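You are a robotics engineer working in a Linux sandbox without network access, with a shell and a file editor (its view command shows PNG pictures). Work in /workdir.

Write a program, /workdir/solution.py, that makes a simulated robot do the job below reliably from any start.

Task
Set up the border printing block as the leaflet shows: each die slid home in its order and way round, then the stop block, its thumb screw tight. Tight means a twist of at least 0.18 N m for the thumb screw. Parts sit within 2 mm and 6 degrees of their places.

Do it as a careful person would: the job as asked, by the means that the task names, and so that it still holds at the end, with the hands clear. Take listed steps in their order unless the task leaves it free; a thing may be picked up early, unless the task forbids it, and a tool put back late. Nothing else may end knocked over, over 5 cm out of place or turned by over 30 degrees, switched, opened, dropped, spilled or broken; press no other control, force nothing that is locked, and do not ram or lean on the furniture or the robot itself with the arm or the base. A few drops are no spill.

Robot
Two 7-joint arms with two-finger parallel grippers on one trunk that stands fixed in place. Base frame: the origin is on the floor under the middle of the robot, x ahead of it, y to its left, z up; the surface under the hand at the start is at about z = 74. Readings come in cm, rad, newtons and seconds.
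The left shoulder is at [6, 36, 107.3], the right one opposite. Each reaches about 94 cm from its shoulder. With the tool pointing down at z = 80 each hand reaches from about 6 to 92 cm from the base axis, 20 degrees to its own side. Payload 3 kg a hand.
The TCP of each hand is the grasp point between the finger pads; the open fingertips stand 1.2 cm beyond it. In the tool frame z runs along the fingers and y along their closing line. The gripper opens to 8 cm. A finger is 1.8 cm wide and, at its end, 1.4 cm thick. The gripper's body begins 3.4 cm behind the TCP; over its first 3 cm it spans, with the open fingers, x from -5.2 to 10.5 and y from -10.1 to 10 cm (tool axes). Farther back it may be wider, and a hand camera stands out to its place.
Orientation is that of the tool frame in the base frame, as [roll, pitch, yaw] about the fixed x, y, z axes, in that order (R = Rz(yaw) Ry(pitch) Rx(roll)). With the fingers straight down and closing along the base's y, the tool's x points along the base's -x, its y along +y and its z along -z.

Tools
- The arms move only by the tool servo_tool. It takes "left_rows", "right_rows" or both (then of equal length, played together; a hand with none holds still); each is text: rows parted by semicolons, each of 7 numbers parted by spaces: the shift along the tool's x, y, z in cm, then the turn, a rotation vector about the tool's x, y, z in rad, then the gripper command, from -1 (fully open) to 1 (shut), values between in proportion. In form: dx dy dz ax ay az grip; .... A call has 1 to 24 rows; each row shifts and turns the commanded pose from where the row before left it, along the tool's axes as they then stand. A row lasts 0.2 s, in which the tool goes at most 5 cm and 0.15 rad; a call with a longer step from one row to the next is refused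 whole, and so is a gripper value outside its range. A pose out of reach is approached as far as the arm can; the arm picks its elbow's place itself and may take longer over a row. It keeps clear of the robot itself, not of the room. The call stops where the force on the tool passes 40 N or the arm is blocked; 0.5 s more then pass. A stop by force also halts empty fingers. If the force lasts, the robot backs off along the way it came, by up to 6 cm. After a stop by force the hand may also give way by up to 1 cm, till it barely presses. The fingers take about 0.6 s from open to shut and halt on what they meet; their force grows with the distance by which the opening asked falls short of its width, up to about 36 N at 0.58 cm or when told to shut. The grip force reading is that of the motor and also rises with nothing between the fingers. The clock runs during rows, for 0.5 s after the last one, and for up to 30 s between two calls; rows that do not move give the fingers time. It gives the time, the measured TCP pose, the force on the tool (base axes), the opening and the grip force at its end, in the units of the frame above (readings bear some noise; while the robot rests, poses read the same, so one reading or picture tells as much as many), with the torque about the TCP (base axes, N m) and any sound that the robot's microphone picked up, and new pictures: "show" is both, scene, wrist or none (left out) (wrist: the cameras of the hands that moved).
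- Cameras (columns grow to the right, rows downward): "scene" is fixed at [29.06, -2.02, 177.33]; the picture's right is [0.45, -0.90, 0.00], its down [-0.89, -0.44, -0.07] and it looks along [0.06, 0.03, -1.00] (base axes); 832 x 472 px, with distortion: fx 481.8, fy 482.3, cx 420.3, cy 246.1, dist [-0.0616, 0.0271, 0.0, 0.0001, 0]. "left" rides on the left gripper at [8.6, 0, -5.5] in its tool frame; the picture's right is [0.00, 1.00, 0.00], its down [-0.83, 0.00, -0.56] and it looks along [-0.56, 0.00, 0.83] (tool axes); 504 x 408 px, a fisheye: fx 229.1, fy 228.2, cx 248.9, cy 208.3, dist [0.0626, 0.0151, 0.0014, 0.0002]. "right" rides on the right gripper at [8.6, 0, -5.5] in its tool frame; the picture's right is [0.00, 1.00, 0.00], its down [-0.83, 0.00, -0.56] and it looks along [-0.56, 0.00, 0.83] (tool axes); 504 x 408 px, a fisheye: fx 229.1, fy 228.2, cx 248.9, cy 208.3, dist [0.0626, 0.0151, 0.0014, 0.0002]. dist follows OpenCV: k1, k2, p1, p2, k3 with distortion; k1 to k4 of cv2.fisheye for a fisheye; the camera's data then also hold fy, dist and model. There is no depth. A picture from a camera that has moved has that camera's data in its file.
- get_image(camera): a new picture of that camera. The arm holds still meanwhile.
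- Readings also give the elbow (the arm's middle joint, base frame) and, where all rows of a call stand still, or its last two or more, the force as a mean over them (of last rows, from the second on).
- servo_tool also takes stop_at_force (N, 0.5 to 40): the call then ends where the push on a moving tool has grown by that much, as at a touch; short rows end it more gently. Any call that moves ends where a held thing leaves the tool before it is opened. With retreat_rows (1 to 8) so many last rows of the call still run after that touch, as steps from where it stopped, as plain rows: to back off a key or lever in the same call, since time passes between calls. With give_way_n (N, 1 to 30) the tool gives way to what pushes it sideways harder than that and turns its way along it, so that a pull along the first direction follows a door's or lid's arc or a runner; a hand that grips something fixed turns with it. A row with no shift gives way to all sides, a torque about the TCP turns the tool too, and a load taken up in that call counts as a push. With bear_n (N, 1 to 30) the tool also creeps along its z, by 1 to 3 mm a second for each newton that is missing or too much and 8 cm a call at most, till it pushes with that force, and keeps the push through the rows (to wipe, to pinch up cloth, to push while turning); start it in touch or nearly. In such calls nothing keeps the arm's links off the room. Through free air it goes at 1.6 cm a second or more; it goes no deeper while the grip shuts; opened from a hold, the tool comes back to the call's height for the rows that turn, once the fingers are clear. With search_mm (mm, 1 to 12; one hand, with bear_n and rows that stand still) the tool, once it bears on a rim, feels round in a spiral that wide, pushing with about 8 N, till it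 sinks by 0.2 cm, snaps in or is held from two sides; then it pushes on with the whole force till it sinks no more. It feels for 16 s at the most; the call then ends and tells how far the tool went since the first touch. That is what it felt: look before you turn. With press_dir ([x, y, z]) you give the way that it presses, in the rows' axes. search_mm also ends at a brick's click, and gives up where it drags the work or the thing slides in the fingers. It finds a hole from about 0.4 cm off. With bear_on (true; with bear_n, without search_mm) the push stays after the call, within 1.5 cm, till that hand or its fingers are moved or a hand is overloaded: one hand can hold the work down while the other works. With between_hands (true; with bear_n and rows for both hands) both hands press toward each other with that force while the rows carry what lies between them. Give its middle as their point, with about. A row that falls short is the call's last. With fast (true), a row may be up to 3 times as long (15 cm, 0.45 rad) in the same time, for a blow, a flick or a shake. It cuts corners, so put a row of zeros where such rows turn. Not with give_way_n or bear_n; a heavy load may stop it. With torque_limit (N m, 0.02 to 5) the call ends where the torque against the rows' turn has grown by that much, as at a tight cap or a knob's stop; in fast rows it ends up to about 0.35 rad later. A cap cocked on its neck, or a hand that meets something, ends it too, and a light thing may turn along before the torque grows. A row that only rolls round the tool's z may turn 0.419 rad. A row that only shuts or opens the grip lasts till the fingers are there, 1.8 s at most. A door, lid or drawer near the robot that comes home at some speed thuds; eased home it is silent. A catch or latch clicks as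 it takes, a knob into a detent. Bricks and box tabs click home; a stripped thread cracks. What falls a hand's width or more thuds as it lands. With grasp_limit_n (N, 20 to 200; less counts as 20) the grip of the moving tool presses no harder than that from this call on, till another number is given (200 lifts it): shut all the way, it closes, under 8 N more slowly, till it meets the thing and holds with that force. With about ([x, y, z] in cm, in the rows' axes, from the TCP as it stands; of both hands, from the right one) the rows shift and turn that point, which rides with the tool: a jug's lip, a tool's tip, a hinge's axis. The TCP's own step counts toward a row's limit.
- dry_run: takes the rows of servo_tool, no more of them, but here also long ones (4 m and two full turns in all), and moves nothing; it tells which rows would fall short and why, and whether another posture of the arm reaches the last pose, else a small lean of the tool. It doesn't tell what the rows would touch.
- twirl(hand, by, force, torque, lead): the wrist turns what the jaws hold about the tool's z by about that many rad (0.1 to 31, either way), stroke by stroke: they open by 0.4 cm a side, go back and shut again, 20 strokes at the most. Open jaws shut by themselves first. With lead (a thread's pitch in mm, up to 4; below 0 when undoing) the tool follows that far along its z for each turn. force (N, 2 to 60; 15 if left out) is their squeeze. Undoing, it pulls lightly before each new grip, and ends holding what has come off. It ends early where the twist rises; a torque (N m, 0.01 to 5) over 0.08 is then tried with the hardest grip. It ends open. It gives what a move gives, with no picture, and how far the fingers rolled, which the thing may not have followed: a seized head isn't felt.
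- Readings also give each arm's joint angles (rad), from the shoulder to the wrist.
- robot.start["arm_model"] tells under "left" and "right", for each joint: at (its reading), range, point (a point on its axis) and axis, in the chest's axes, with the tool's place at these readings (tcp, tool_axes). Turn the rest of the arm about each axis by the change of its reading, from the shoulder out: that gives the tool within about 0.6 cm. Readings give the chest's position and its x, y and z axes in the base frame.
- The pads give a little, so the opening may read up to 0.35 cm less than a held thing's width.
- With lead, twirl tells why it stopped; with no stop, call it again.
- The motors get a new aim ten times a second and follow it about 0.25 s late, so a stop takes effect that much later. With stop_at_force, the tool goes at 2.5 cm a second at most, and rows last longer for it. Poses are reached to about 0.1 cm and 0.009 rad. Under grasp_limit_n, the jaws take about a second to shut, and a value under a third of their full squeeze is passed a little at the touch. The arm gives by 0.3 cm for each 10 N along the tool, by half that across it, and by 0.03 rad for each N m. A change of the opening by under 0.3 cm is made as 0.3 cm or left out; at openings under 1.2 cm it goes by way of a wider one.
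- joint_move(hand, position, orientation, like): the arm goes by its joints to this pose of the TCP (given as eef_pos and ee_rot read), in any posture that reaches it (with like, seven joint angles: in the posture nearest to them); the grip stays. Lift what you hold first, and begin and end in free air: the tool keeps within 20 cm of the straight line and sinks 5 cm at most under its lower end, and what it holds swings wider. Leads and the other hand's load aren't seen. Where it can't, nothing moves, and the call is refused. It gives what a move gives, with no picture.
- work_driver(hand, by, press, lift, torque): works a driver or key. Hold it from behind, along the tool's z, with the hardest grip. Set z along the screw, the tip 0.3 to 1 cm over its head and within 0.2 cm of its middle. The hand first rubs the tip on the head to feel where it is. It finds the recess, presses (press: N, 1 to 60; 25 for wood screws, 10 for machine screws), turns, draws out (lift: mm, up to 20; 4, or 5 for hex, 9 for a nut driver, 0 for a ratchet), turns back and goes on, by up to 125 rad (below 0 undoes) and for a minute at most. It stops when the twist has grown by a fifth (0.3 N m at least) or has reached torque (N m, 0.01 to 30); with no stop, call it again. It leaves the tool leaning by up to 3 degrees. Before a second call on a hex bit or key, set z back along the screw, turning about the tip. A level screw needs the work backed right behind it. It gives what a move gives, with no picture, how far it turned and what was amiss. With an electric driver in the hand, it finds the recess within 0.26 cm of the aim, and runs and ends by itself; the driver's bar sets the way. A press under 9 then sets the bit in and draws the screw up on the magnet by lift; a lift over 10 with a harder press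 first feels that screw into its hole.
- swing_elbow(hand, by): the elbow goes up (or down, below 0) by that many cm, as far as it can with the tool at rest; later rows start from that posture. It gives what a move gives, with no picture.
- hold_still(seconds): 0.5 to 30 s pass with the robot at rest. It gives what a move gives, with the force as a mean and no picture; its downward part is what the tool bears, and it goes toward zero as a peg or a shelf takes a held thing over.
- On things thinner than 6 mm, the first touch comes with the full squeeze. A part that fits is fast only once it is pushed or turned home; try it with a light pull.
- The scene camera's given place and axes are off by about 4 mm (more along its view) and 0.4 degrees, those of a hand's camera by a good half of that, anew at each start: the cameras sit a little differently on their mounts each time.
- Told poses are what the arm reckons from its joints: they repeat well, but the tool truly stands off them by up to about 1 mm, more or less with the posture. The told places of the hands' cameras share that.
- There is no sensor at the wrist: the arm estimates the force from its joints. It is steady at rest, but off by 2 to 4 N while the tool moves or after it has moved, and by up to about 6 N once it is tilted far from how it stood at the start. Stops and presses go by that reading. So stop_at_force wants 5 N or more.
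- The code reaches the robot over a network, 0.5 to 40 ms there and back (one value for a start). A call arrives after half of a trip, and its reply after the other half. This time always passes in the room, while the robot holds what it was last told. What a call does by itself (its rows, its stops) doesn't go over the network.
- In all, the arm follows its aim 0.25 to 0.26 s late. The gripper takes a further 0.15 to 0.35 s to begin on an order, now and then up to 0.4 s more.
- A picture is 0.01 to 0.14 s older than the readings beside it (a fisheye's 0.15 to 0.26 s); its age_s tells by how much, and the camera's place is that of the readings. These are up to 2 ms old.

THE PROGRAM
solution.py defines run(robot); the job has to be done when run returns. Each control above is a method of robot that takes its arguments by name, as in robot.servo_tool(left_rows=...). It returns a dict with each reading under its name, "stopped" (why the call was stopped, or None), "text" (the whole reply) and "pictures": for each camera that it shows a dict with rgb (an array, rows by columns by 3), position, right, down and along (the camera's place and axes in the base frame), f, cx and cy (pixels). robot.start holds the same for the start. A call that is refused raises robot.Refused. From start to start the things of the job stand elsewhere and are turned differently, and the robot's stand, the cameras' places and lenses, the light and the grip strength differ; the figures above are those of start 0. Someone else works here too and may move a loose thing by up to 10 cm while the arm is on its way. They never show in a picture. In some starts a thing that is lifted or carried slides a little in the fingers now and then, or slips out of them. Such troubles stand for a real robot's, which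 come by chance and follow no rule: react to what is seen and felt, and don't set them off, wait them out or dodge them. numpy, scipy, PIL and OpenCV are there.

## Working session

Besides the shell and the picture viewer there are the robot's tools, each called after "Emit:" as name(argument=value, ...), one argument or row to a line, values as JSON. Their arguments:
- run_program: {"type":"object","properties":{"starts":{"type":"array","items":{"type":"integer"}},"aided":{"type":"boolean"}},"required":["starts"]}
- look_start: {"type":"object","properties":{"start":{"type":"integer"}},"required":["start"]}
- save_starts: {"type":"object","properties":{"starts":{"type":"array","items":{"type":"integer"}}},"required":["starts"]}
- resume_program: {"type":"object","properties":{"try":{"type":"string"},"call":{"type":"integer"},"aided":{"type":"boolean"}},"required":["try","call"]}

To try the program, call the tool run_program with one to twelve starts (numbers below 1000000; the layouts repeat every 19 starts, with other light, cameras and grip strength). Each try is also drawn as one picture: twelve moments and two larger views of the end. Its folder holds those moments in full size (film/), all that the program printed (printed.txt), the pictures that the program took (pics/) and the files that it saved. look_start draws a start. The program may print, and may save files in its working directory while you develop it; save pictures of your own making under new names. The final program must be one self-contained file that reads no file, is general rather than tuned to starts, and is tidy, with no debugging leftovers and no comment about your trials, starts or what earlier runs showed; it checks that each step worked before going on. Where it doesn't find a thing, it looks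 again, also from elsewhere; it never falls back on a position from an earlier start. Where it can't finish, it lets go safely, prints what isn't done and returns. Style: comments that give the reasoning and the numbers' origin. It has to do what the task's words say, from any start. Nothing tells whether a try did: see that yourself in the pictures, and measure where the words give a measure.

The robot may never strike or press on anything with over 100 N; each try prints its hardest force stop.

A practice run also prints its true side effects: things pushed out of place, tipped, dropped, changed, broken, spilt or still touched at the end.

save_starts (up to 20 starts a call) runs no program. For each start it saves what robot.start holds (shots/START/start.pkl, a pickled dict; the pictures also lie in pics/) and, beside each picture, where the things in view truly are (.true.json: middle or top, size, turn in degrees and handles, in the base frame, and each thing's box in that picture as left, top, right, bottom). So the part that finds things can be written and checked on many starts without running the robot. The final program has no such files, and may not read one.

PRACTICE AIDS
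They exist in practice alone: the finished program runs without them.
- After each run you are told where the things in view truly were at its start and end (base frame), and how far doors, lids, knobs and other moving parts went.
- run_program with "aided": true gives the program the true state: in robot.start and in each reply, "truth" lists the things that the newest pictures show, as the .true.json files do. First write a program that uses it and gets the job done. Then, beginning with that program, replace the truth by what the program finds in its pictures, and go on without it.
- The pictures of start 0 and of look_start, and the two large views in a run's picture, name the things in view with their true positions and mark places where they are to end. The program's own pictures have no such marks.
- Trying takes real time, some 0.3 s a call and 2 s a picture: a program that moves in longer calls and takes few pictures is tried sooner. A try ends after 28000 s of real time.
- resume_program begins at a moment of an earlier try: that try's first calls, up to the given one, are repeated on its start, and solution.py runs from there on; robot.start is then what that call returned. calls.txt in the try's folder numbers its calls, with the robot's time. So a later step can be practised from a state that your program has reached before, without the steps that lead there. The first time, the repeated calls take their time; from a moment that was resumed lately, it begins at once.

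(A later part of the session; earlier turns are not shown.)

View /workdir/pics/scenes_0.png

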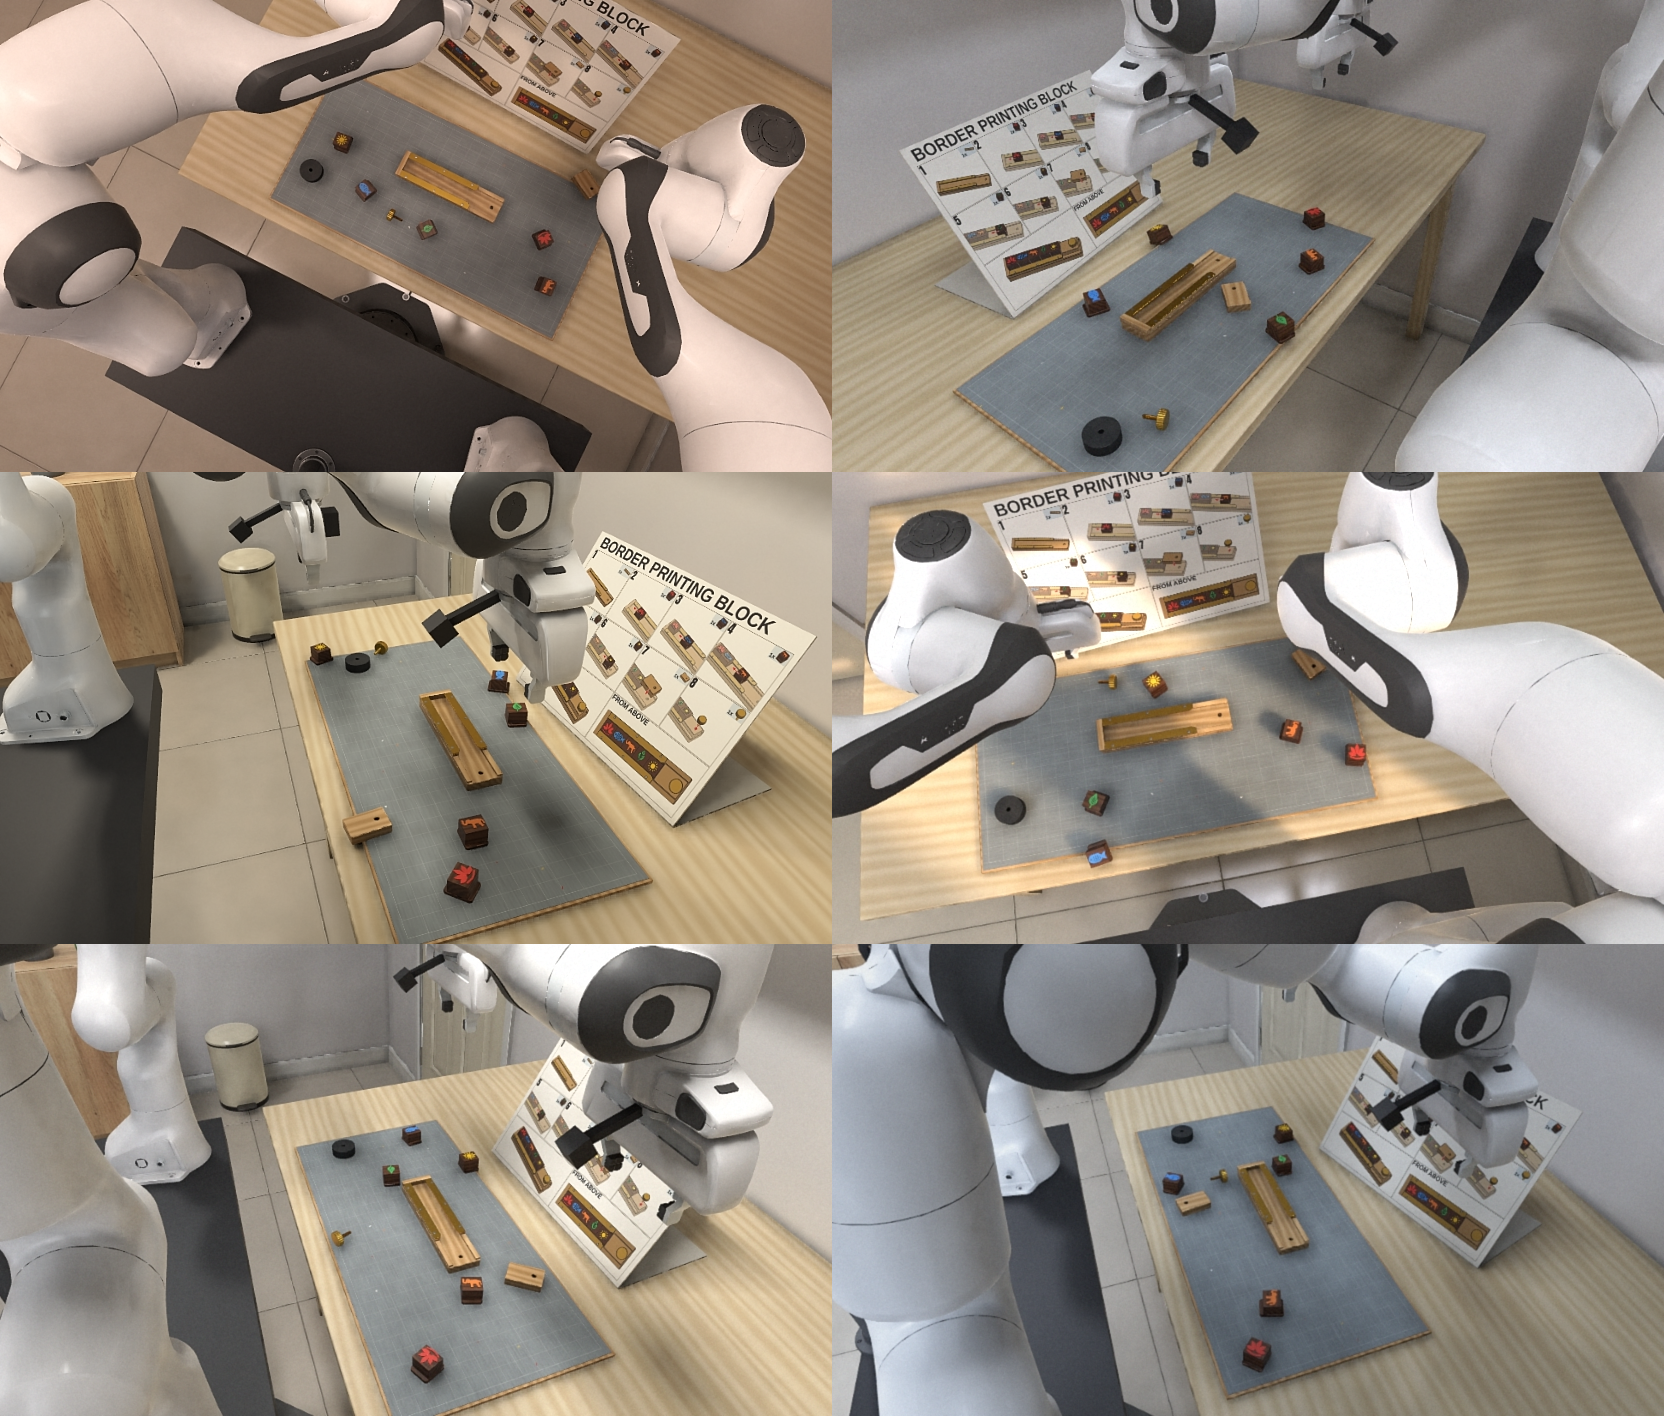

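View /workdir/pics/scenes_6.png

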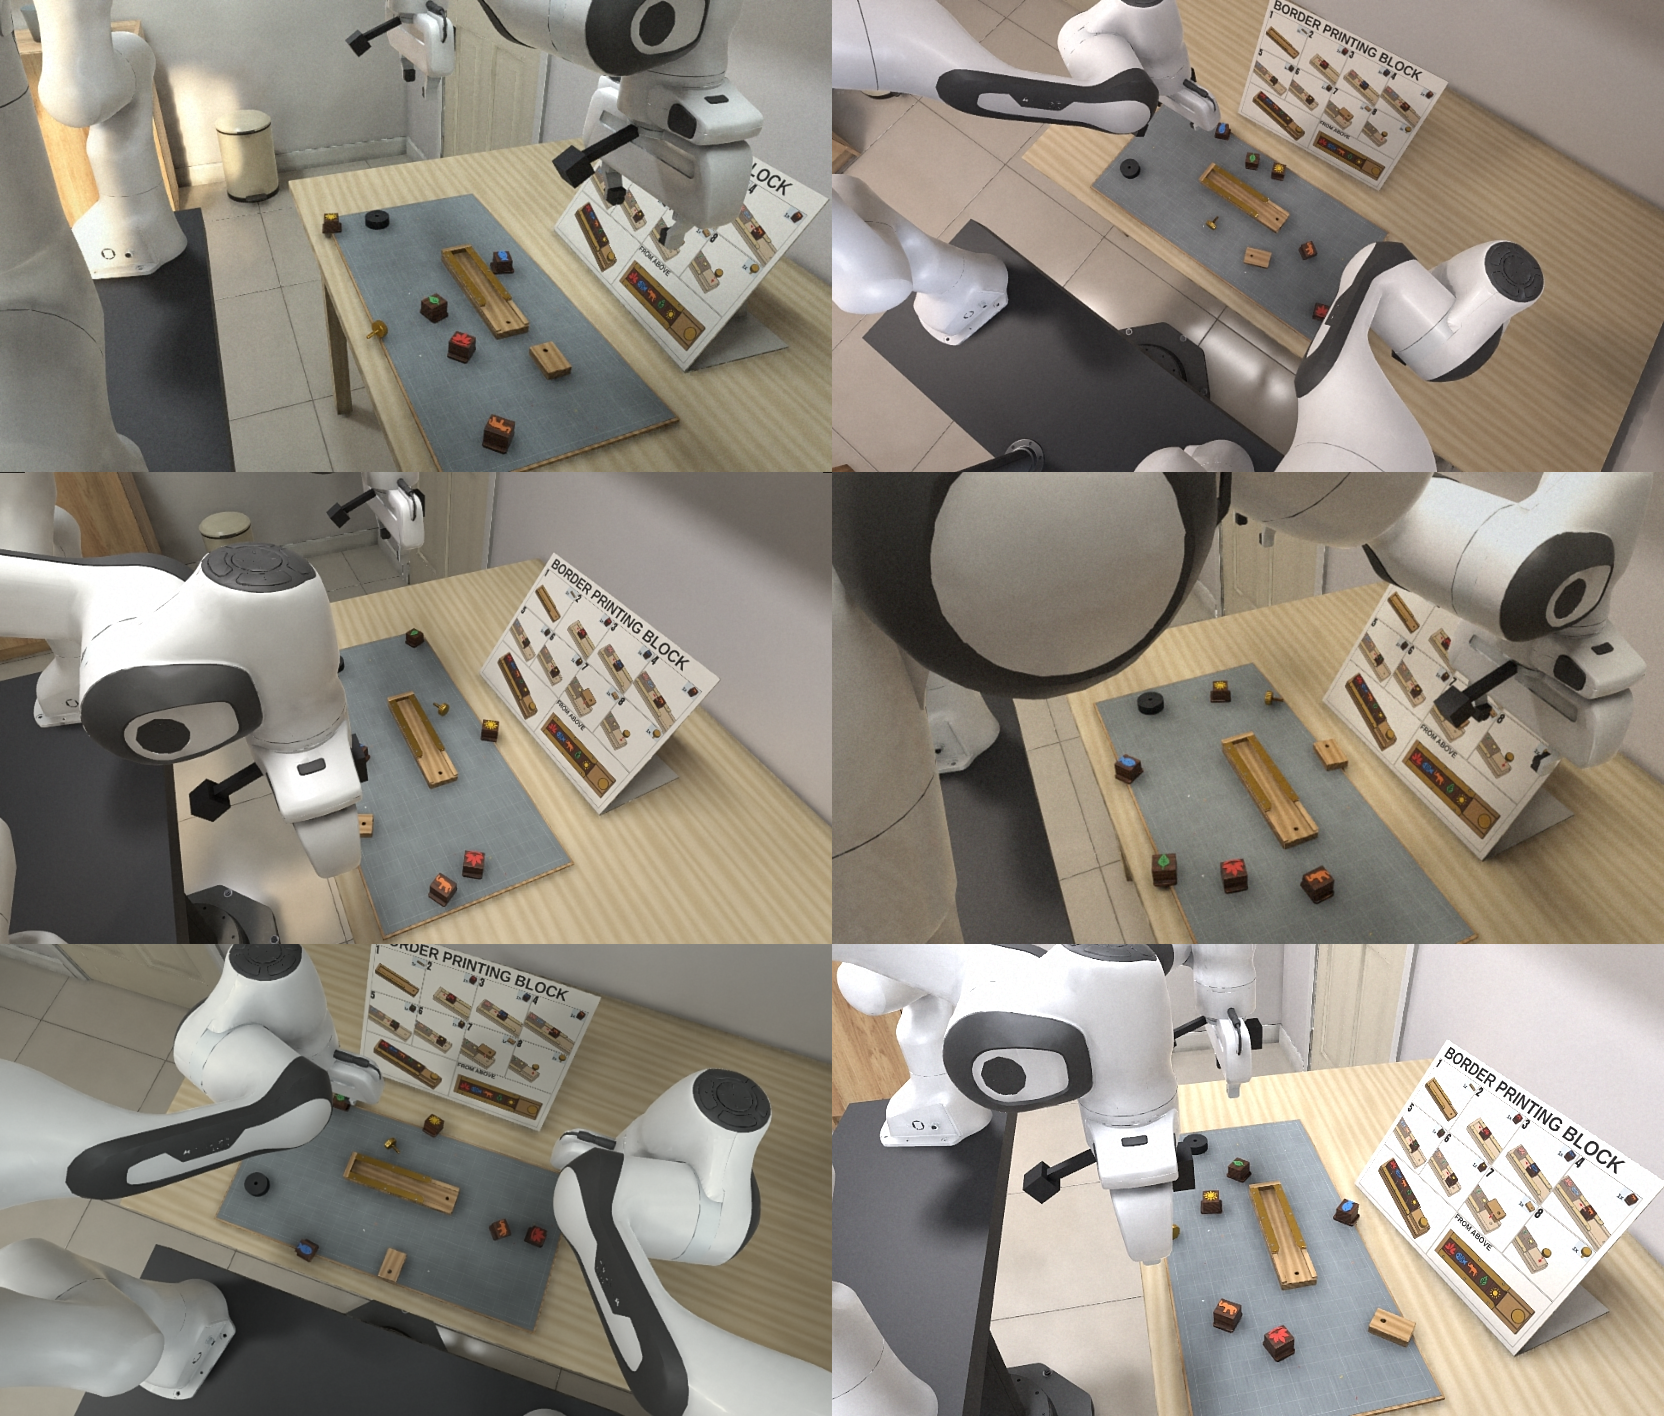

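View /workdir/pics/scenes_12.png

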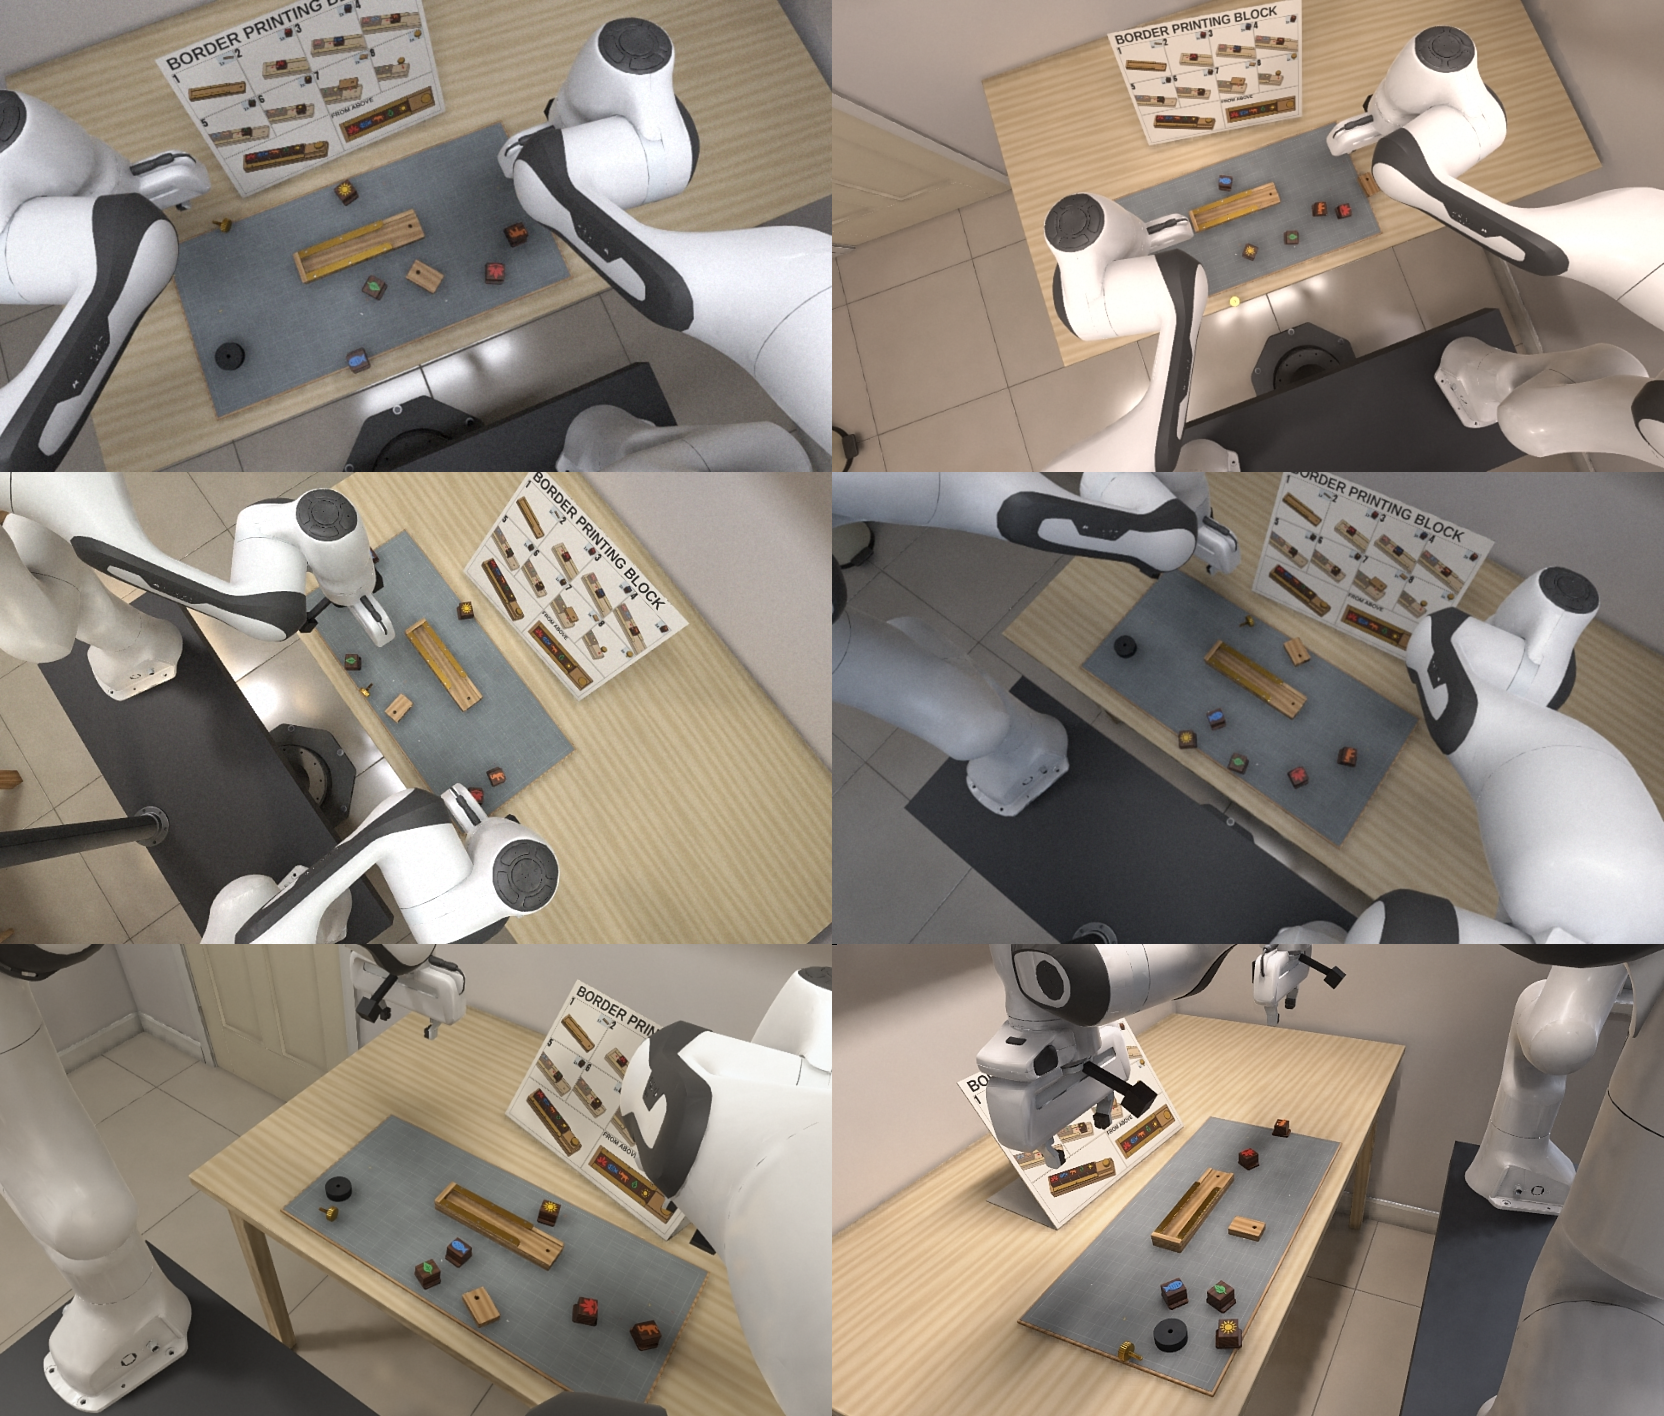

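```bash
mkdir -p /workdir/dev; cd /workdir; cat > dev/base.py <<'EOF'
import numpy as np, cv2, pickle, time
from scipy.spatial.transform import Rotation as Rot
def Rz(a): return Rot.from_euler('z',a).as_matrix()
def Ry(a): return Rot.from_euler('y',a).as_matrix()
def Rx(a): return Rot.from_euler('x',a).as_matrix()
DOWN=np.diag([-1.,1,-1])
CAM=np.array([8.6,0,-5.5])
CAMR=np.array([[0,1,0],[-0.8275,0,-0.5615],[-0.5615,0,0.8275]]).T
class Dev:
    def __init__(s,robot):
        s.r=robot; s.last=dict(robot.start); s.grip={'left':-1,'right':-1}; s.log=[]
        s.truth={t['name']:t for t in robot.start.get('truth',[])} if isinstance(robot.start.get('truth',[]),list) else robot.start.get('truth')
    def upd(s,o):
        s.last.update(o); return o
    def pose(s,h):
        return np.array(s.last[h+'_eef_pos'],float), Rot.from_euler('xyz',s.last[h+'_ee_rot']).as_matrix()
    def rows(s,h,p1,R1,step=4.0,astep=0.14,start=None):
        p0,R0=start or s.pose(h)
        rv=Rot.from_matrix(R0.T@R1).as_rotvec()
        n=int(max(1,np.ceil(np.linalg.norm(p1-p0)/step),np.ceil(np.linalg.norm(rv)/astep)))
        out=[];R=R0
        for i in range(n):
            d=R.T@(p1-p0)/n
            out.append(list(d)+list(rv/n)+[s.grip[h]])
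            R=R@Rot.from_rotvec(rv/n).as_matrix()
        return out
    def servo(s,h,rows,**kw):
        o=None
        for i in range(0,len(rows),24):
            o=s.upd(s.r.servo_tool(**{h+'_rows':'; '.join(' '.join('%.5f'%v for v in r) for r in rows[i:i+24])},**kw))
            if o['stopped']: print('STOP',o['stopped']); break
        return o
    def go(s,h,p,R,step=4.0,**kw):
        o=s.servo(h,s.rows(h,np.array(p,float),R,step),**kw)
        q,Q=s.pose(h)
        print('go',h,np.round(p,2),'err',np.round(q-p,2),np.round(Rot.from_matrix(Q@R.T).as_rotvec(),3),'F',o.get(h+'_ft_force'),'t',o.get('clock'))
        return o
    def camgo(s,h,target,R,dist):
        c=np.array(target)-R@CAMR[:,2]*dist
        return s.go(h,c-R@CAM,R)
    def pic(s,c,tag=''):
        o=s.r.get_image(camera=c)
        p=o['pictures'][c]; s.log.append((tag,c,p,{k:v for k,v in s.last.items() if k not in('pictures',)},o.get('truth')))
        return p
    def dump(s): pickle.dump(s.log,open('log.pkl','wb'))
EOF
cat > dev/ex1.py <<'EOF'
def run(robot):
    import os
    print(os.getcwd(), os.listdir('.'), dir(robot))
    d=Dev(robot)
    print(robot.start.get('truth'))
    o=robot.get_image(camera='left'); print({k:v for k,v in o.items() if k!='pictures'})
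    # start 0 layout
    d.go('left',[45,35,105],DOWN)
    c=np.array([80.4,-2.1,87.3])
    R=Ry(-0.38)@DOWN
    up=np.array([0.57,0,0.82])
    o=d.go('right',[52,-15,102],R); print(o['text'])
    for (u,v,dist) in [(0,0,26),(-10,-10,16),(-10,10,16),(-1,14,16),(-1,4,16),(-1,-5,16),(-1,-15,16),(7,-15,16),(7,-5,16),(7,4,16),(7,14,16)]:
        d.camgo('right',c+up*u+np.array([-1.5,v,0]),R,dist)
        d.pic('right','leaf')
    d.go('right',[52,-5,102],R)
    h=np.array([49.5,1,76])
    for yaw in (0,np.pi/2):
        R=Rz(yaw)@DOWN
        for y in (-9,0,9):
            d.go('right',h+[0,y,6],R); d.pic('right','holder')
    R=Rz(np.pi/2)@Ry(-0.6)@DOWN
    d.camgo('right',h+[0,-9,1],R,16); d.pic('right','holder end')
    R=Rz(np.pi/2)@Ry(0.6)@DOWN
    for y in (-9,0,9):
        d.camgo('right',h+[0,y,0],R,14); d.pic('right','holder top')
    d.go('right',h+[0,0,12],DOWN)
    for p in ([38.6,8.4,76.1],[40.9,16.7,76.2],[39.2,1.3,76.2],[48.3,-21.5,76.2],[39.7,-26.4,76.2],[63.3,-25,75.5]):
        d.go('right',np.array(p)+[0,0,4],DOWN); d.pic('right','part')
        d.camgo('right',p,Ry(0.6)@DOWN,14); d.pic('right','part top')
    d.go('right',[50,-30,100],DOWN)
    for p in ([48,25.8,76.2],[39.5,29,75.7]):
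        d.go('left',np.array(p)+[0,0,4],DOWN); d.pic('left','part')
        d.camgo('left',p,Ry(0.6)@DOWN,14); d.pic('left','part top')
    d.dump()
EOF
cat dev/base.py dev/ex1.py > solution.py
```

```text
(no output)
```

Emit:
run_program(
  starts=[0],
  aided=true,
)

```text
start 0: the program ran to its end; ended at 73 s after 80 calls; force stops 0; side effects: none; picture: runs/003_start0/film.png
truly, at the start (base frame, cm): lotus die middle [48.3, -21.5, 76.2], turned 141.0 degrees; fish die middle [40.9, 16.7, 76.2], turned -114.0 degrees; elephant die middle [39.7, -26.4, 76.2], turned 4.0 degrees; leaf die middle [39.2, 1.3, 76.2], turned -129.0 degrees; sun die middle [48.0, 25.8, 76.2], turned 96.0 degrees; stop block middle [63.3, -25.0, 75.5], turned -121.0 degrees; thumb screw middle [38.6, 8.4, 76.1], turned -86.0 degrees; printing block leaflet middle [80.4, -2.1, 87.3], turned -93.0 degrees; die holder middle [49.5, 1.0, 76.0], turned -90.0 degrees; grey project board middle [46.5, 1.0, 74.4], turned -90.0 degrees; screw rest middle [39.5, 29.0, 75.7], turned -90.0 degrees
truly, at the end (base frame, cm): lotus die middle [48.3, -21.5, 76.2], turned 141.0 degrees; fish die middle [40.9, 16.7, 76.2], turned -114.0 degrees; elephant die middle [39.7, -26.4, 76.2], turned 4.0 degrees; leaf die middle [39.2, 1.3, 76.2], turned -129.0 degrees; sun die middle [48.0, 25.8, 76.2], turned 96.0 degrees; stop block middle [63.3, -25.0, 75.5], turned -121.0 degrees; thumb screw middle [38.6, 8.4, 76.1], turned -86.0 degrees; screw rest middle [39.5, 29.0, 75.7], turned -90.0 degrees; die holder middle [49.5, 1.0, 76.0], turned -90.0 degrees; grey project board middle [46.5, 1.0, 74.4], turned -90.0 degrees; printing block leaflet middle [80.8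, -1.9, 87.3], turned -92.0 degrees
.5 -8.  82. ] err [-0.15  0.08 -0.02] [ 0.003 -0.002 -0.005] F [0.2, 1.6, -0.2] t 30.8
go right [49.5  1.  82. ] err [-0.02 -0.14 -0.06] [-0.004  0.009 -0.001] F [-1.0, -0.6, -0.7] t 32.0
go right [49.5 10.  82. ] err [0.03 0.02 0.11] [ 0.002  0.002 -0.004] F [-1.3, 0.7, -0.2] t 33.1
go right [ 49.5  -12.69  83.17] err [ 0.13  0.08 -0.08] [-0.001 -0.004  0.007] F [0.2, 1.6, 0.6] t 34.8
go right [49.5  -3.95 80.6 ] err [-0.02 -0.06 -0.01] [-0.    -0.001 -0.004] F [-1.5, -0.2, -2.0] t 37.9
go right [49.5   5.05 80.6 ] err [0.02 0.05 0.14] [0.001 0.001 0.003] F [-1.3, -0.8, -0.8] t 39.8
go right [49.5  14.05 80.6 ] err [ 0.   -1.03 -0.05] [0.001 0.003 0.002] F [-1.8, -0.1, -1.9] t 40.9
go right [49.5  1.  88. ] err [-0.06  0.07 -0.03] [ 0.002 -0.005  0.   ] F [-1.2, 1.3, -1.5] t 44.5
go right [38.6  8.4 80.1] err [0.   0.02 0.04] [-0.002 -0.003 -0.004] F [-0.6, 1.2, -1.3] t 46.0
go right [42.65  8.4  80.7 ] err [-0.06 -0.02  0.02] [0.001 0.006 0.003] F [-1.0, 1.8, 0.6] t 47.5
go right [40.9 16.7 80.2] err [ 0.11 -0.05 -0.03] [-0.004  0.004 -0.008] F [-0.8, 0.5, 0.3] t 49.0
go right [44.95 16.7  80.8 ] err [-0.1   0.05  0.02] [-0.    -0.004  0.011] F [-0.5, 0.8, -0.7] t 50.7
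go right [39.2  1.3 80.2] err [ 0.06  0.01 -0.09] [ 0.004 -0.003 -0.006] F [-1.4, 0.6, -0.6] t 52.2
go right [43.25  1.3  80.8 ] err [-0.05  0.03  0.04] [0.001 0.001 0.005] F [-2.6, 0.1, -0.1] t 53.9
go right [ 48.3 -21.5  80.2] err [-0.14 -0.1   0.04] [-0.002 -0.     0.001] F [-1.0, -0.5, -0.2] t 55.7
go right [ 52.35 -21.5   80.8 ] err [-0.01  0.09  0.02] [-0.001  0.004 -0.003] F [-1.3, 0.9, 0.4] t 57.5
go right [ 39.7 -26.4  80.2] err [ 0.02  0.   -0.04] [-0.002 -0.005 -0.006] F [-0.2, 1.0, -0.9] t 59.1
go right [ 43.75 -26.4   80.8 ] err [ 0.06 -0.05  0.02] [0.    0.004 0.003] F [-0.8, -0.2, -0.6] t 60.8
go right [ 63.3 -25.   79.5] err [-0.08  0.07  0.03] [0.006 0.    0.002] F [-1.2, 0.7, 0.3] t 62.4
go right [ 67.35 -25.    80.1 ] err [0.01 0.05 0.12] [-0.005 -0.007  0.002] F [-1.4, 0.8, 0.0] t 63.9
go right [ 50 -30 100] err [ 0.06 -0.08 -0.09] [ 0.001  0.005 -0.002] F [-1.1, -0.5, -1.1] t 65.9
go left [48.  25.8 80.2] err [-0.03 -0.02  0.06] [0.002 0.    0.001] F [-0.3, 1.5, 0.2] t 67.8
go left [52.05 25.8  80.8 ] err [-0.14 -0.01  0.01] [-0.003  0.    -0.005] F [-0.6, 0.5, -0.1] t 69.3
go left [39.5 29.  79.7] err [ 0.08  0.01 -0.02] [ 0.002 -0.003  0.004] F [0.1, 1.0, 1.2] t 71.0
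go left [43.55 29.   80.3 ] err [-0.04 -0.03  0.08] [-0.005  0.006 -0.002] F [-0.9, 0.9, 1.0] t 72.5
```

```bash
cd /workdir; ls runs/003_start0 runs/003_start0/*/ | head -120; head -c 6000 runs/003_start0/printed.txt; head -20 runs/003_start0/calls.txt
```

```text
runs/003_start0:
calls.txt
film
film.png
log.pkl
pics
printed.txt
solution.py

runs/003_start0/film/:
00_0s.png
01_7s.png
02_13s.png
03_26s.png
04_31s.png
05_38s.png
06_45s.png
07_51s.png
08_56s.png
09_66s.png
10_71s.png
11_73s.png

runs/003_start0/pics/:
000_left.json
000_left.png
000_right.json
000_right.png
000_scene.json
000_scene.png
001_left.json
001_left.png
006_right.json
006_right.png
008_right.json
008_right.png
010_right.json
010_right.png
012_right.json
012_right.png
015_right.json
015_right.png
017_right.json
017_right.png
019_right.json
019_right.png
021_right.json
021_right.png
023_right.json
023_right.png
026_right.json
026_right.png
028_right.json
028_right.png
032_right.json
032_right.png
034_right.json
034_right.png
036_right.json
036_right.png
039_right.json
039_right.png
041_right.json
041_right.png
043_right.json
043_right.png
045_right.json
045_right.png
048_right.json
048_right.png
050_right.json
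050_right.png
052_right.json
052_right.png
056_right.json
056_right.png
058_right.json
058_right.png
060_right.json
060_right.png
063_right.json
063_right.png
065_right.json
065_right.png
067_right.json
067_right.png
070_right.json
070_right.png
072_right.json
072_right.png
074_right.json
074_right.png
077_right.json
077_right.png
079_right.json
079_right.png
081_right.json
081_right.png
085_left.json
085_left.png
087_left.json
087_left.png
090_left.json
090_left.png
092_left.json
092_left.png
/workdir/runs/003_start0 ['.link', 'solution.py', 'printed.txt', 'pics'] ['Refused', '__class__', '__delattr__', '__dict__', '__dir__', '__doc__', '__eq__', '__firstlineno__', '__format__', '__ge__', '__getattr__', '__getattribute__', '__getstate__', '__gt__', '__hash__', '__init__', '__init_subclass__', '__le__', '__lt__', '__module__', '__ne__', '__new__', '__reduce__', '__reduce_ex__', '__repr__', '__setattr__', '__sizeof__', '__static_attributes__', '__str__', '__subclasshook__', '__weakref__', '_answer', '_n', 'start']
[{'name': 'lotus die', 'centre': [48.3, -21.5, 76.2], 'size': [3.2, 3.8, 2.9], 'yaw': 141.0, 'tilt': 0, 'foot_top_z': [74.8, 77.7]}, {'name': 'fish die', 'centre': [40.9, 16.7, 76.2], 'size': [3.2, 3.8, 2.9], 'yaw': -114.0, 'tilt': 0, 'foot_top_z': [74.8, 77.7]}, {'name': 'elephant die', 'centre': [39.7, -26.4, 76.2], 'size': [3.2, 3.8, 2.9], 'yaw': 4.0, 'tilt': 0, 'foot_top_z': [74.8, 77.7]}, {'name': 'leaf die', 'centre': [39.2, 1.3, 76.2], 'size': [3.2, 3.8, 2.9], 'yaw': -129.0, 'tilt': 0, 'foot_top_z': [74.8, 77.7]}, {'name': 'sun die', 'centre': [48.0, 25.8, 76.2], 'size': [3.2, 3.8, 2.9], 'yaw': 96.0, 'tilt': 0, 'foot_top_z': [74.8, 77.7]}, {'name': 'stop block', 'centre': [63.3, -25.0, 75.5], 'size': [5.8, 3.8, 1.5], 'yaw': -121.0, 'tilt': 15, 'foot_top_z':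 [74.0, 77.0]}, {'name': 'thumb screw', 'centre': [38.6, 8.4, 76.1], 'size': [2.6, 2.6, 3.2], 'yaw': -86.0, 'tilt': 90, 'foot_top_z': [74.8, 77.4]}, {'name': 'printing block leaflet', 'centre': [80.4, -2.1, 87.3], 'size': [42.0, 19.3, 26.5], 'yaw': -93.0, 'tilt': 0, 'foot_top_z': [74.0, 100.5]}, {'name': 'die holder', 'centre': [49.5, 1.0, 76.0], 'size': [23.2, 5.6, 2.4], 'yaw': -90.0, 'tilt': 0, 'foot_top_z': [74.8, 77.2]}, {'name': 'grey project board', 'centre': [46.5, 1.0, 74.4], 'size': [68.0, 33.0, 0.8], 'yaw': -90.0, 'tilt': 0, 'foot_top_z': [74.0, 74.8]}, {'name': 'screw rest', 'centre': [39.5, 29.0, 75.7], 'size': [4.8, 4.8, 1.8], 'yaw': -90.0, 'tilt': 0, 'foot_top_z': [74.8, 76.6]}]
{'stopped': None, 'text': 'taken', 'taken': '', 'truth': [{'name': 'lotus die', 'centre': [48.3, -21.5, 76.2], 'size': [3.2, 3.8, 2.9], 'yaw': 141.0, 'tilt': 0, 'foot_top_z': [74.8, 77.7]}, {'name': 'fish die', 'centre': [40.9, 16.7, 76.2], 'size': [3.2, 3.8, 2.9], 'yaw': -114.0, 'tilt': 0, 'foot_top_z': [74.8, 77.7]}, {'name': 'elephant die', 'centre': [39.7, -26.4, 76.2], 'size': [3.2, 3.8, 2.9], 'yaw': 4.0, 'tilt': 0, 'foot_top_z': [74.8, 77.7]}, {'name': 'leaf die', 'centre': [39.2, 1.3, 76.2], 'size': [3.2, 3.8, 2.9], 'yaw': -129.0, 'tilt': 0, 'foot_top_z': [74.8, 77.7]}, {'name': 'sun die', 'centre': [48.0, 25.8, 76.2], 'size': [3.2, 3.8, 2.9], 'yaw': 96.0, 'tilt': 0, 'foot_top_z': [74.8, 77.7]}, {'name': 'stop block', 'centre': [63.3, -25.0, 75.5], 'size': [5.8, 3.8, 1.5], 'yaw': -121.0, 'tilt': 15, 'foot_top_z': [74.0, 77.0]}, {'name': 'thumb screw', 'centre': [38.6, 8.4, 76.1], 'size': [2.6, 2.6, 3.2], 'yaw': -86.0, 'tilt': 90, 'foot_top_z': [74.8, 77.4]}, {'name': 'printing block leaflet', 'centre': [80.4, -2.1, 87.3], 'size': [42.0, 19.3, 26.5], 'yaw': -93.0, 'tilt': 0, 'foot_top_z':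 [74.0, 100.5]}, {'name': 'die holder', 'centre': [49.5, 1.0, 76.0], 'size': [23.2, 5.6, 2.4], 'yaw': -90.0, 'tilt': 0, 'foot_top_z': [74.8, 77.2]}, {'name': 'grey project board', 'centre': [46.5, 1.0, 74.4], 'size': [68.0, 33.0, 0.8], 'yaw': -90.0, 'tilt': 0, 'foot_top_z': [74.0, 74.8]}, {'name': 'screw rest', 'centre': [39.5, 29.0, 75.7], 'size': [4.8, 4.8, 1.8], 'yaw': -90.0, 'tilt': 0, 'foot_top_z': [74.8, 76.6]}]}
go left [ 45  35 105] err [-0.02 -0.01  0.  ] [-0.002 -0.004  0.001] F [0.2, 0.8, 1.4] t 2.1
go right [ 52 -15 102] err [ 0.05 -0.06 -0.06] [ 0.001  0.005 -0.001] F [-1.3, 0.4, -1.0] t 4.2
clock: 4.2
left_eef_pos: [44.99, 34.99, 105.0]
left_ee_rot: [-3.141, 0.002, -3.141]
left_ft_force: [0.9, 0.7, 1.0]
left_torque: [0.0, 0.16, -0.02]
left_width: 7.99
left_grip_force: 0.2
left_joint angles: [0.068, -0.463, -0.04, 2.597, -0.021, 1.005, 0.044]
left_elbow: [-0.7, 36.81, 139.29]
right_eef_pos: [52.05, -15.06, 101.94]
right_ee_rot: [3.14, 0.375, 3.14]
right_ft_force: [-1.3, 0.4, -1.0]
right_torque: [-0.11, -0.12, 0.05]
right_width: 7.99
right_grip_force: 0.1
right_joint angles: [0.164, -0.187, 0.279, 2.532, -0.243, 0.459, 0.649]
right_elbow: [7.59, -33.42, 139.81]
right joints allow a turn about the tool's z of: [2.269, -4.363]
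chest position: [0.0, 0.01, 107.29]
chest axes: [[1.0, 0.0, 0.0], [0.0, 1.0, 0.0], [0.0, 0.0, 1.0]]
go right [67.39 -2.1  99.95] err [ 0.01 -0.07  0.09] [ 0.001 -0.004  0.001] F [-0.5, 0.7, -1.0] t 6.6
go right [ 69.97 -12.1   86.15] err [-0.11  0.05 -0.02] [ 0.001 -0.004  0.001] F [-1.4, 0.8, -1.0] t 8.9
go right [69.97  7.9  86.15] err [ 0.02  0.   -0.05] [-0.004  0.004 -0.003] F [-1.3, 1.3, -2.0] t 10.4
go right [75.1  11.9  93.53] err [0.06 0.   0.01] [-0.001  0.003 -0.002] F [-0.8, 0.4, -1.9] t 11.6
go right [75.1   1.9  93.53] err [ 0.03  0.   -0.02] [ 0.003 -0.002  0.001] F [-0.7, -0.3, -0.3] t 12.8
go right [75.1  -7.1  93.53] err [0.07 0.   0.03] [0.001 0.    0.002] F [-0.7, 0.7, -1.1] t 14.1
go right [ 75.1  -17.1   93.53] err [-0.04  0.06 -0.02] [ 0.001 -0.001  0.004] F [-1.7, 0.3, -1.4] t 15.2
go right [ 79.66 -17.1  100.09] err [-0.   -0.01  0.  ] [-0.008  0.002 -0.005] F [-0.9, 0.2, -1.1] t 16.5
go right [ 79.66  -7.1  100.09] err [ 0.09 -0.07 -0.08] [-0.001 -0.002 -0.004] F [-0.8, 0.4, -0.6] t 17.6
go right [ 79.66   1.9  100.09] err [-0.11  0.07  0.13] [0.005 0.005 0.006] F [-0.4, 0.3, -1.0] t 18.9
go right [ 79.66  11.9  100.09] err [-0.09 -2.97  0.03] [ 0.005 -0.002  0.008] F [-0.6, 0.1, -1.0] t 20.9
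go right [ 52  -5 102] err [-0.1   0.12  0.01] [-0.001 -0.002 -0.005] F [0.2, 1.1, -1.1] t 23.8
go right [49.5 -8.  82. ] err [ 0.04 -0.03  0.01] [-0.002 -0.002 -0.002] F [-0.7, 0.3, 0.5] t 25.5
go right [49.5  1.  82. ] err [-0.03 -0.05 -0.02] [-0.007 -0.002 -0.002] F [-0.9, 0.2, -0.9] t 26.6
go right [49.5 10.  82. ] err [-0.02  0.06  0.04] [0.005 0.002 0.008] F [-1.3, 1.0, -0.5] t 21 0.1 s get_image
2 2.1 s servo_tool
3 4.2 s servo_tool
4 6.6 s servo_tool
5 6.6 s get_image
6 8.9 s servo_tool
7 8.9 s get_image
8 10.4 s servo_tool
9 10.4 s get_image
10 11.6 s servo_tool
11 11.6 s get_image
12 12.8 s servo_tool
13 12.8 s get_image
14 14.1 s servo_tool
15 14.1 s get_image
16 15.2 s servo_tool
17 15.2 s get_image
18 16.5 s servo_tool
19 16.5 s get_image
20 17.6 s servo_tool
```

View /workdir/runs/003_start0/film.png

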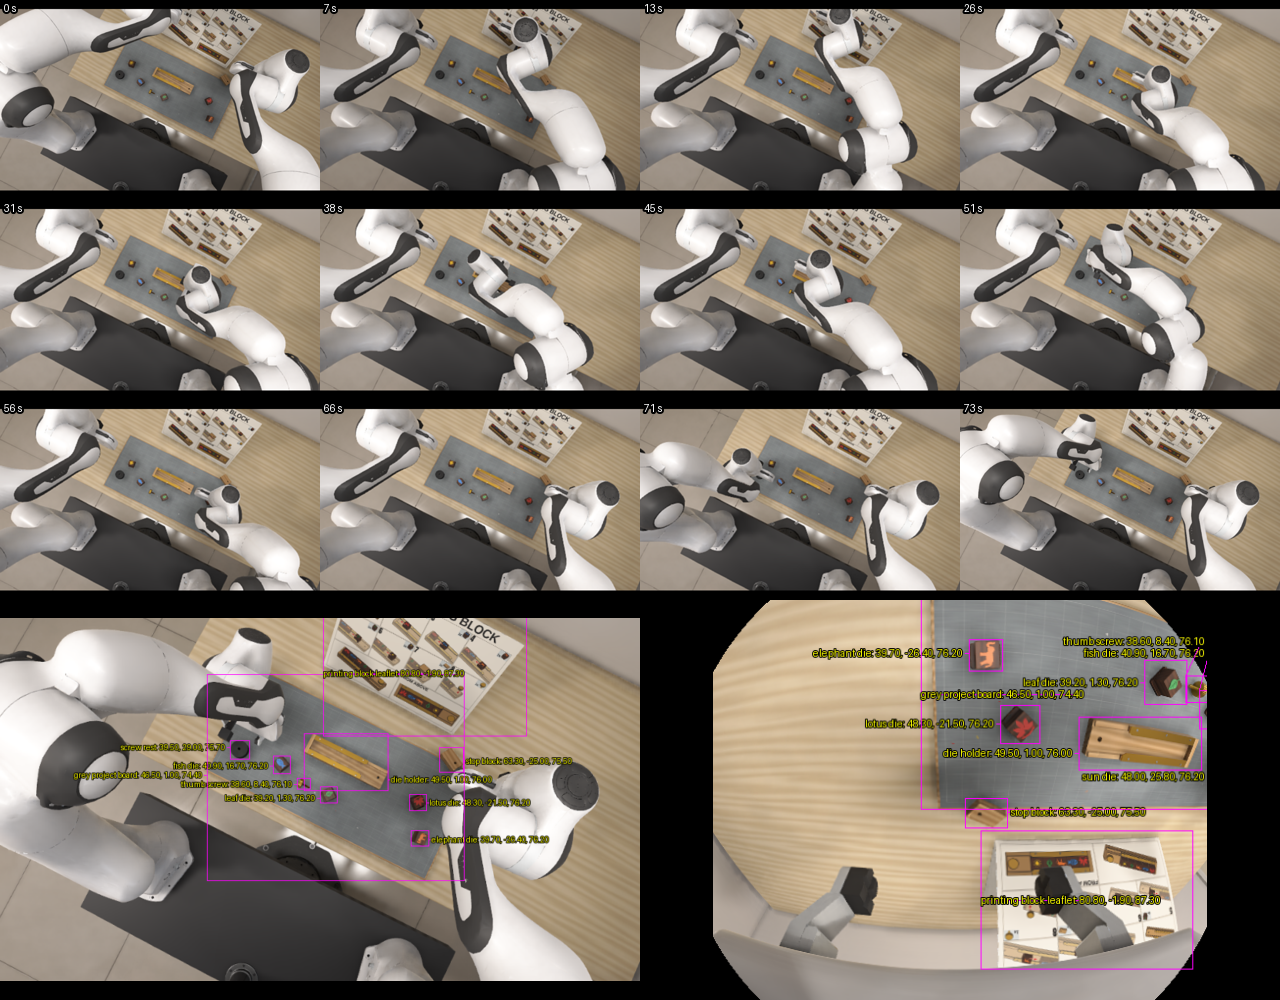

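```bash
cd /workdir; cat > dev/mont.py <<'EOF'
import cv2,numpy as np,sys
def mont(ims,cols,out,scale=1,labels=None):
    ims=[cv2.resize(i,None,fx=scale,fy=scale,interpolation=cv2.INTER_CUBIC) if scale!=1 else i.copy() for i in ims]
    H=max(i.shape[0] for i in ims);W=max(i.shape[1] for i in ims)
    o=[]
    for k,i in enumerate(ims):
        z=np.zeros((H,W,3),np.uint8); z[:i.shape[0],:i.shape[1]]=i if i.ndim==3 else i[...,None]
        if labels: cv2.putText(z,str(labels[k]),(4,16),0,0.5,(0,255,255),1)
        o.append(z)
    while len(o)%cols: o.append(np.zeros((H,W,3),np.uint8))
    cv2.imwrite(out,np.vstack([np.hstack(o[i:i+cols]) for i in range(0,len(o),cols)]))
if __name__=='__main__':
    out,cols,scale=sys.argv[1],int(sys.argv[2]),float(sys.argv[3])
    mont([cv2.imread(f) for f in sys.argv[4:]],cols,out,scale,[f.split('/')[-1] for f in sys.argv[4:]])
EOF
python3 - <<'EOF'
import pickle,sys,cv2
sys.path.insert(0,'dev')
from mont import mont
L=pickle.load(open('runs/003_start0/log.pkl','rb'))
ims=[l[2]['rgb'][::-1,::-1,::-1] for l in L]
mont(ims[:4],2,'pics/a.png',1.8)
mont(ims[4:8],2,'pics/b.png',1.8)
mont(ims[11:17],3,'pics/c.png',1.3)
mont(ims[17:21],2,'pics/d.png',1.8)
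mont(ims[21:37],4,'pics/e.png',1)
EOF
```

```text
(no output)
```

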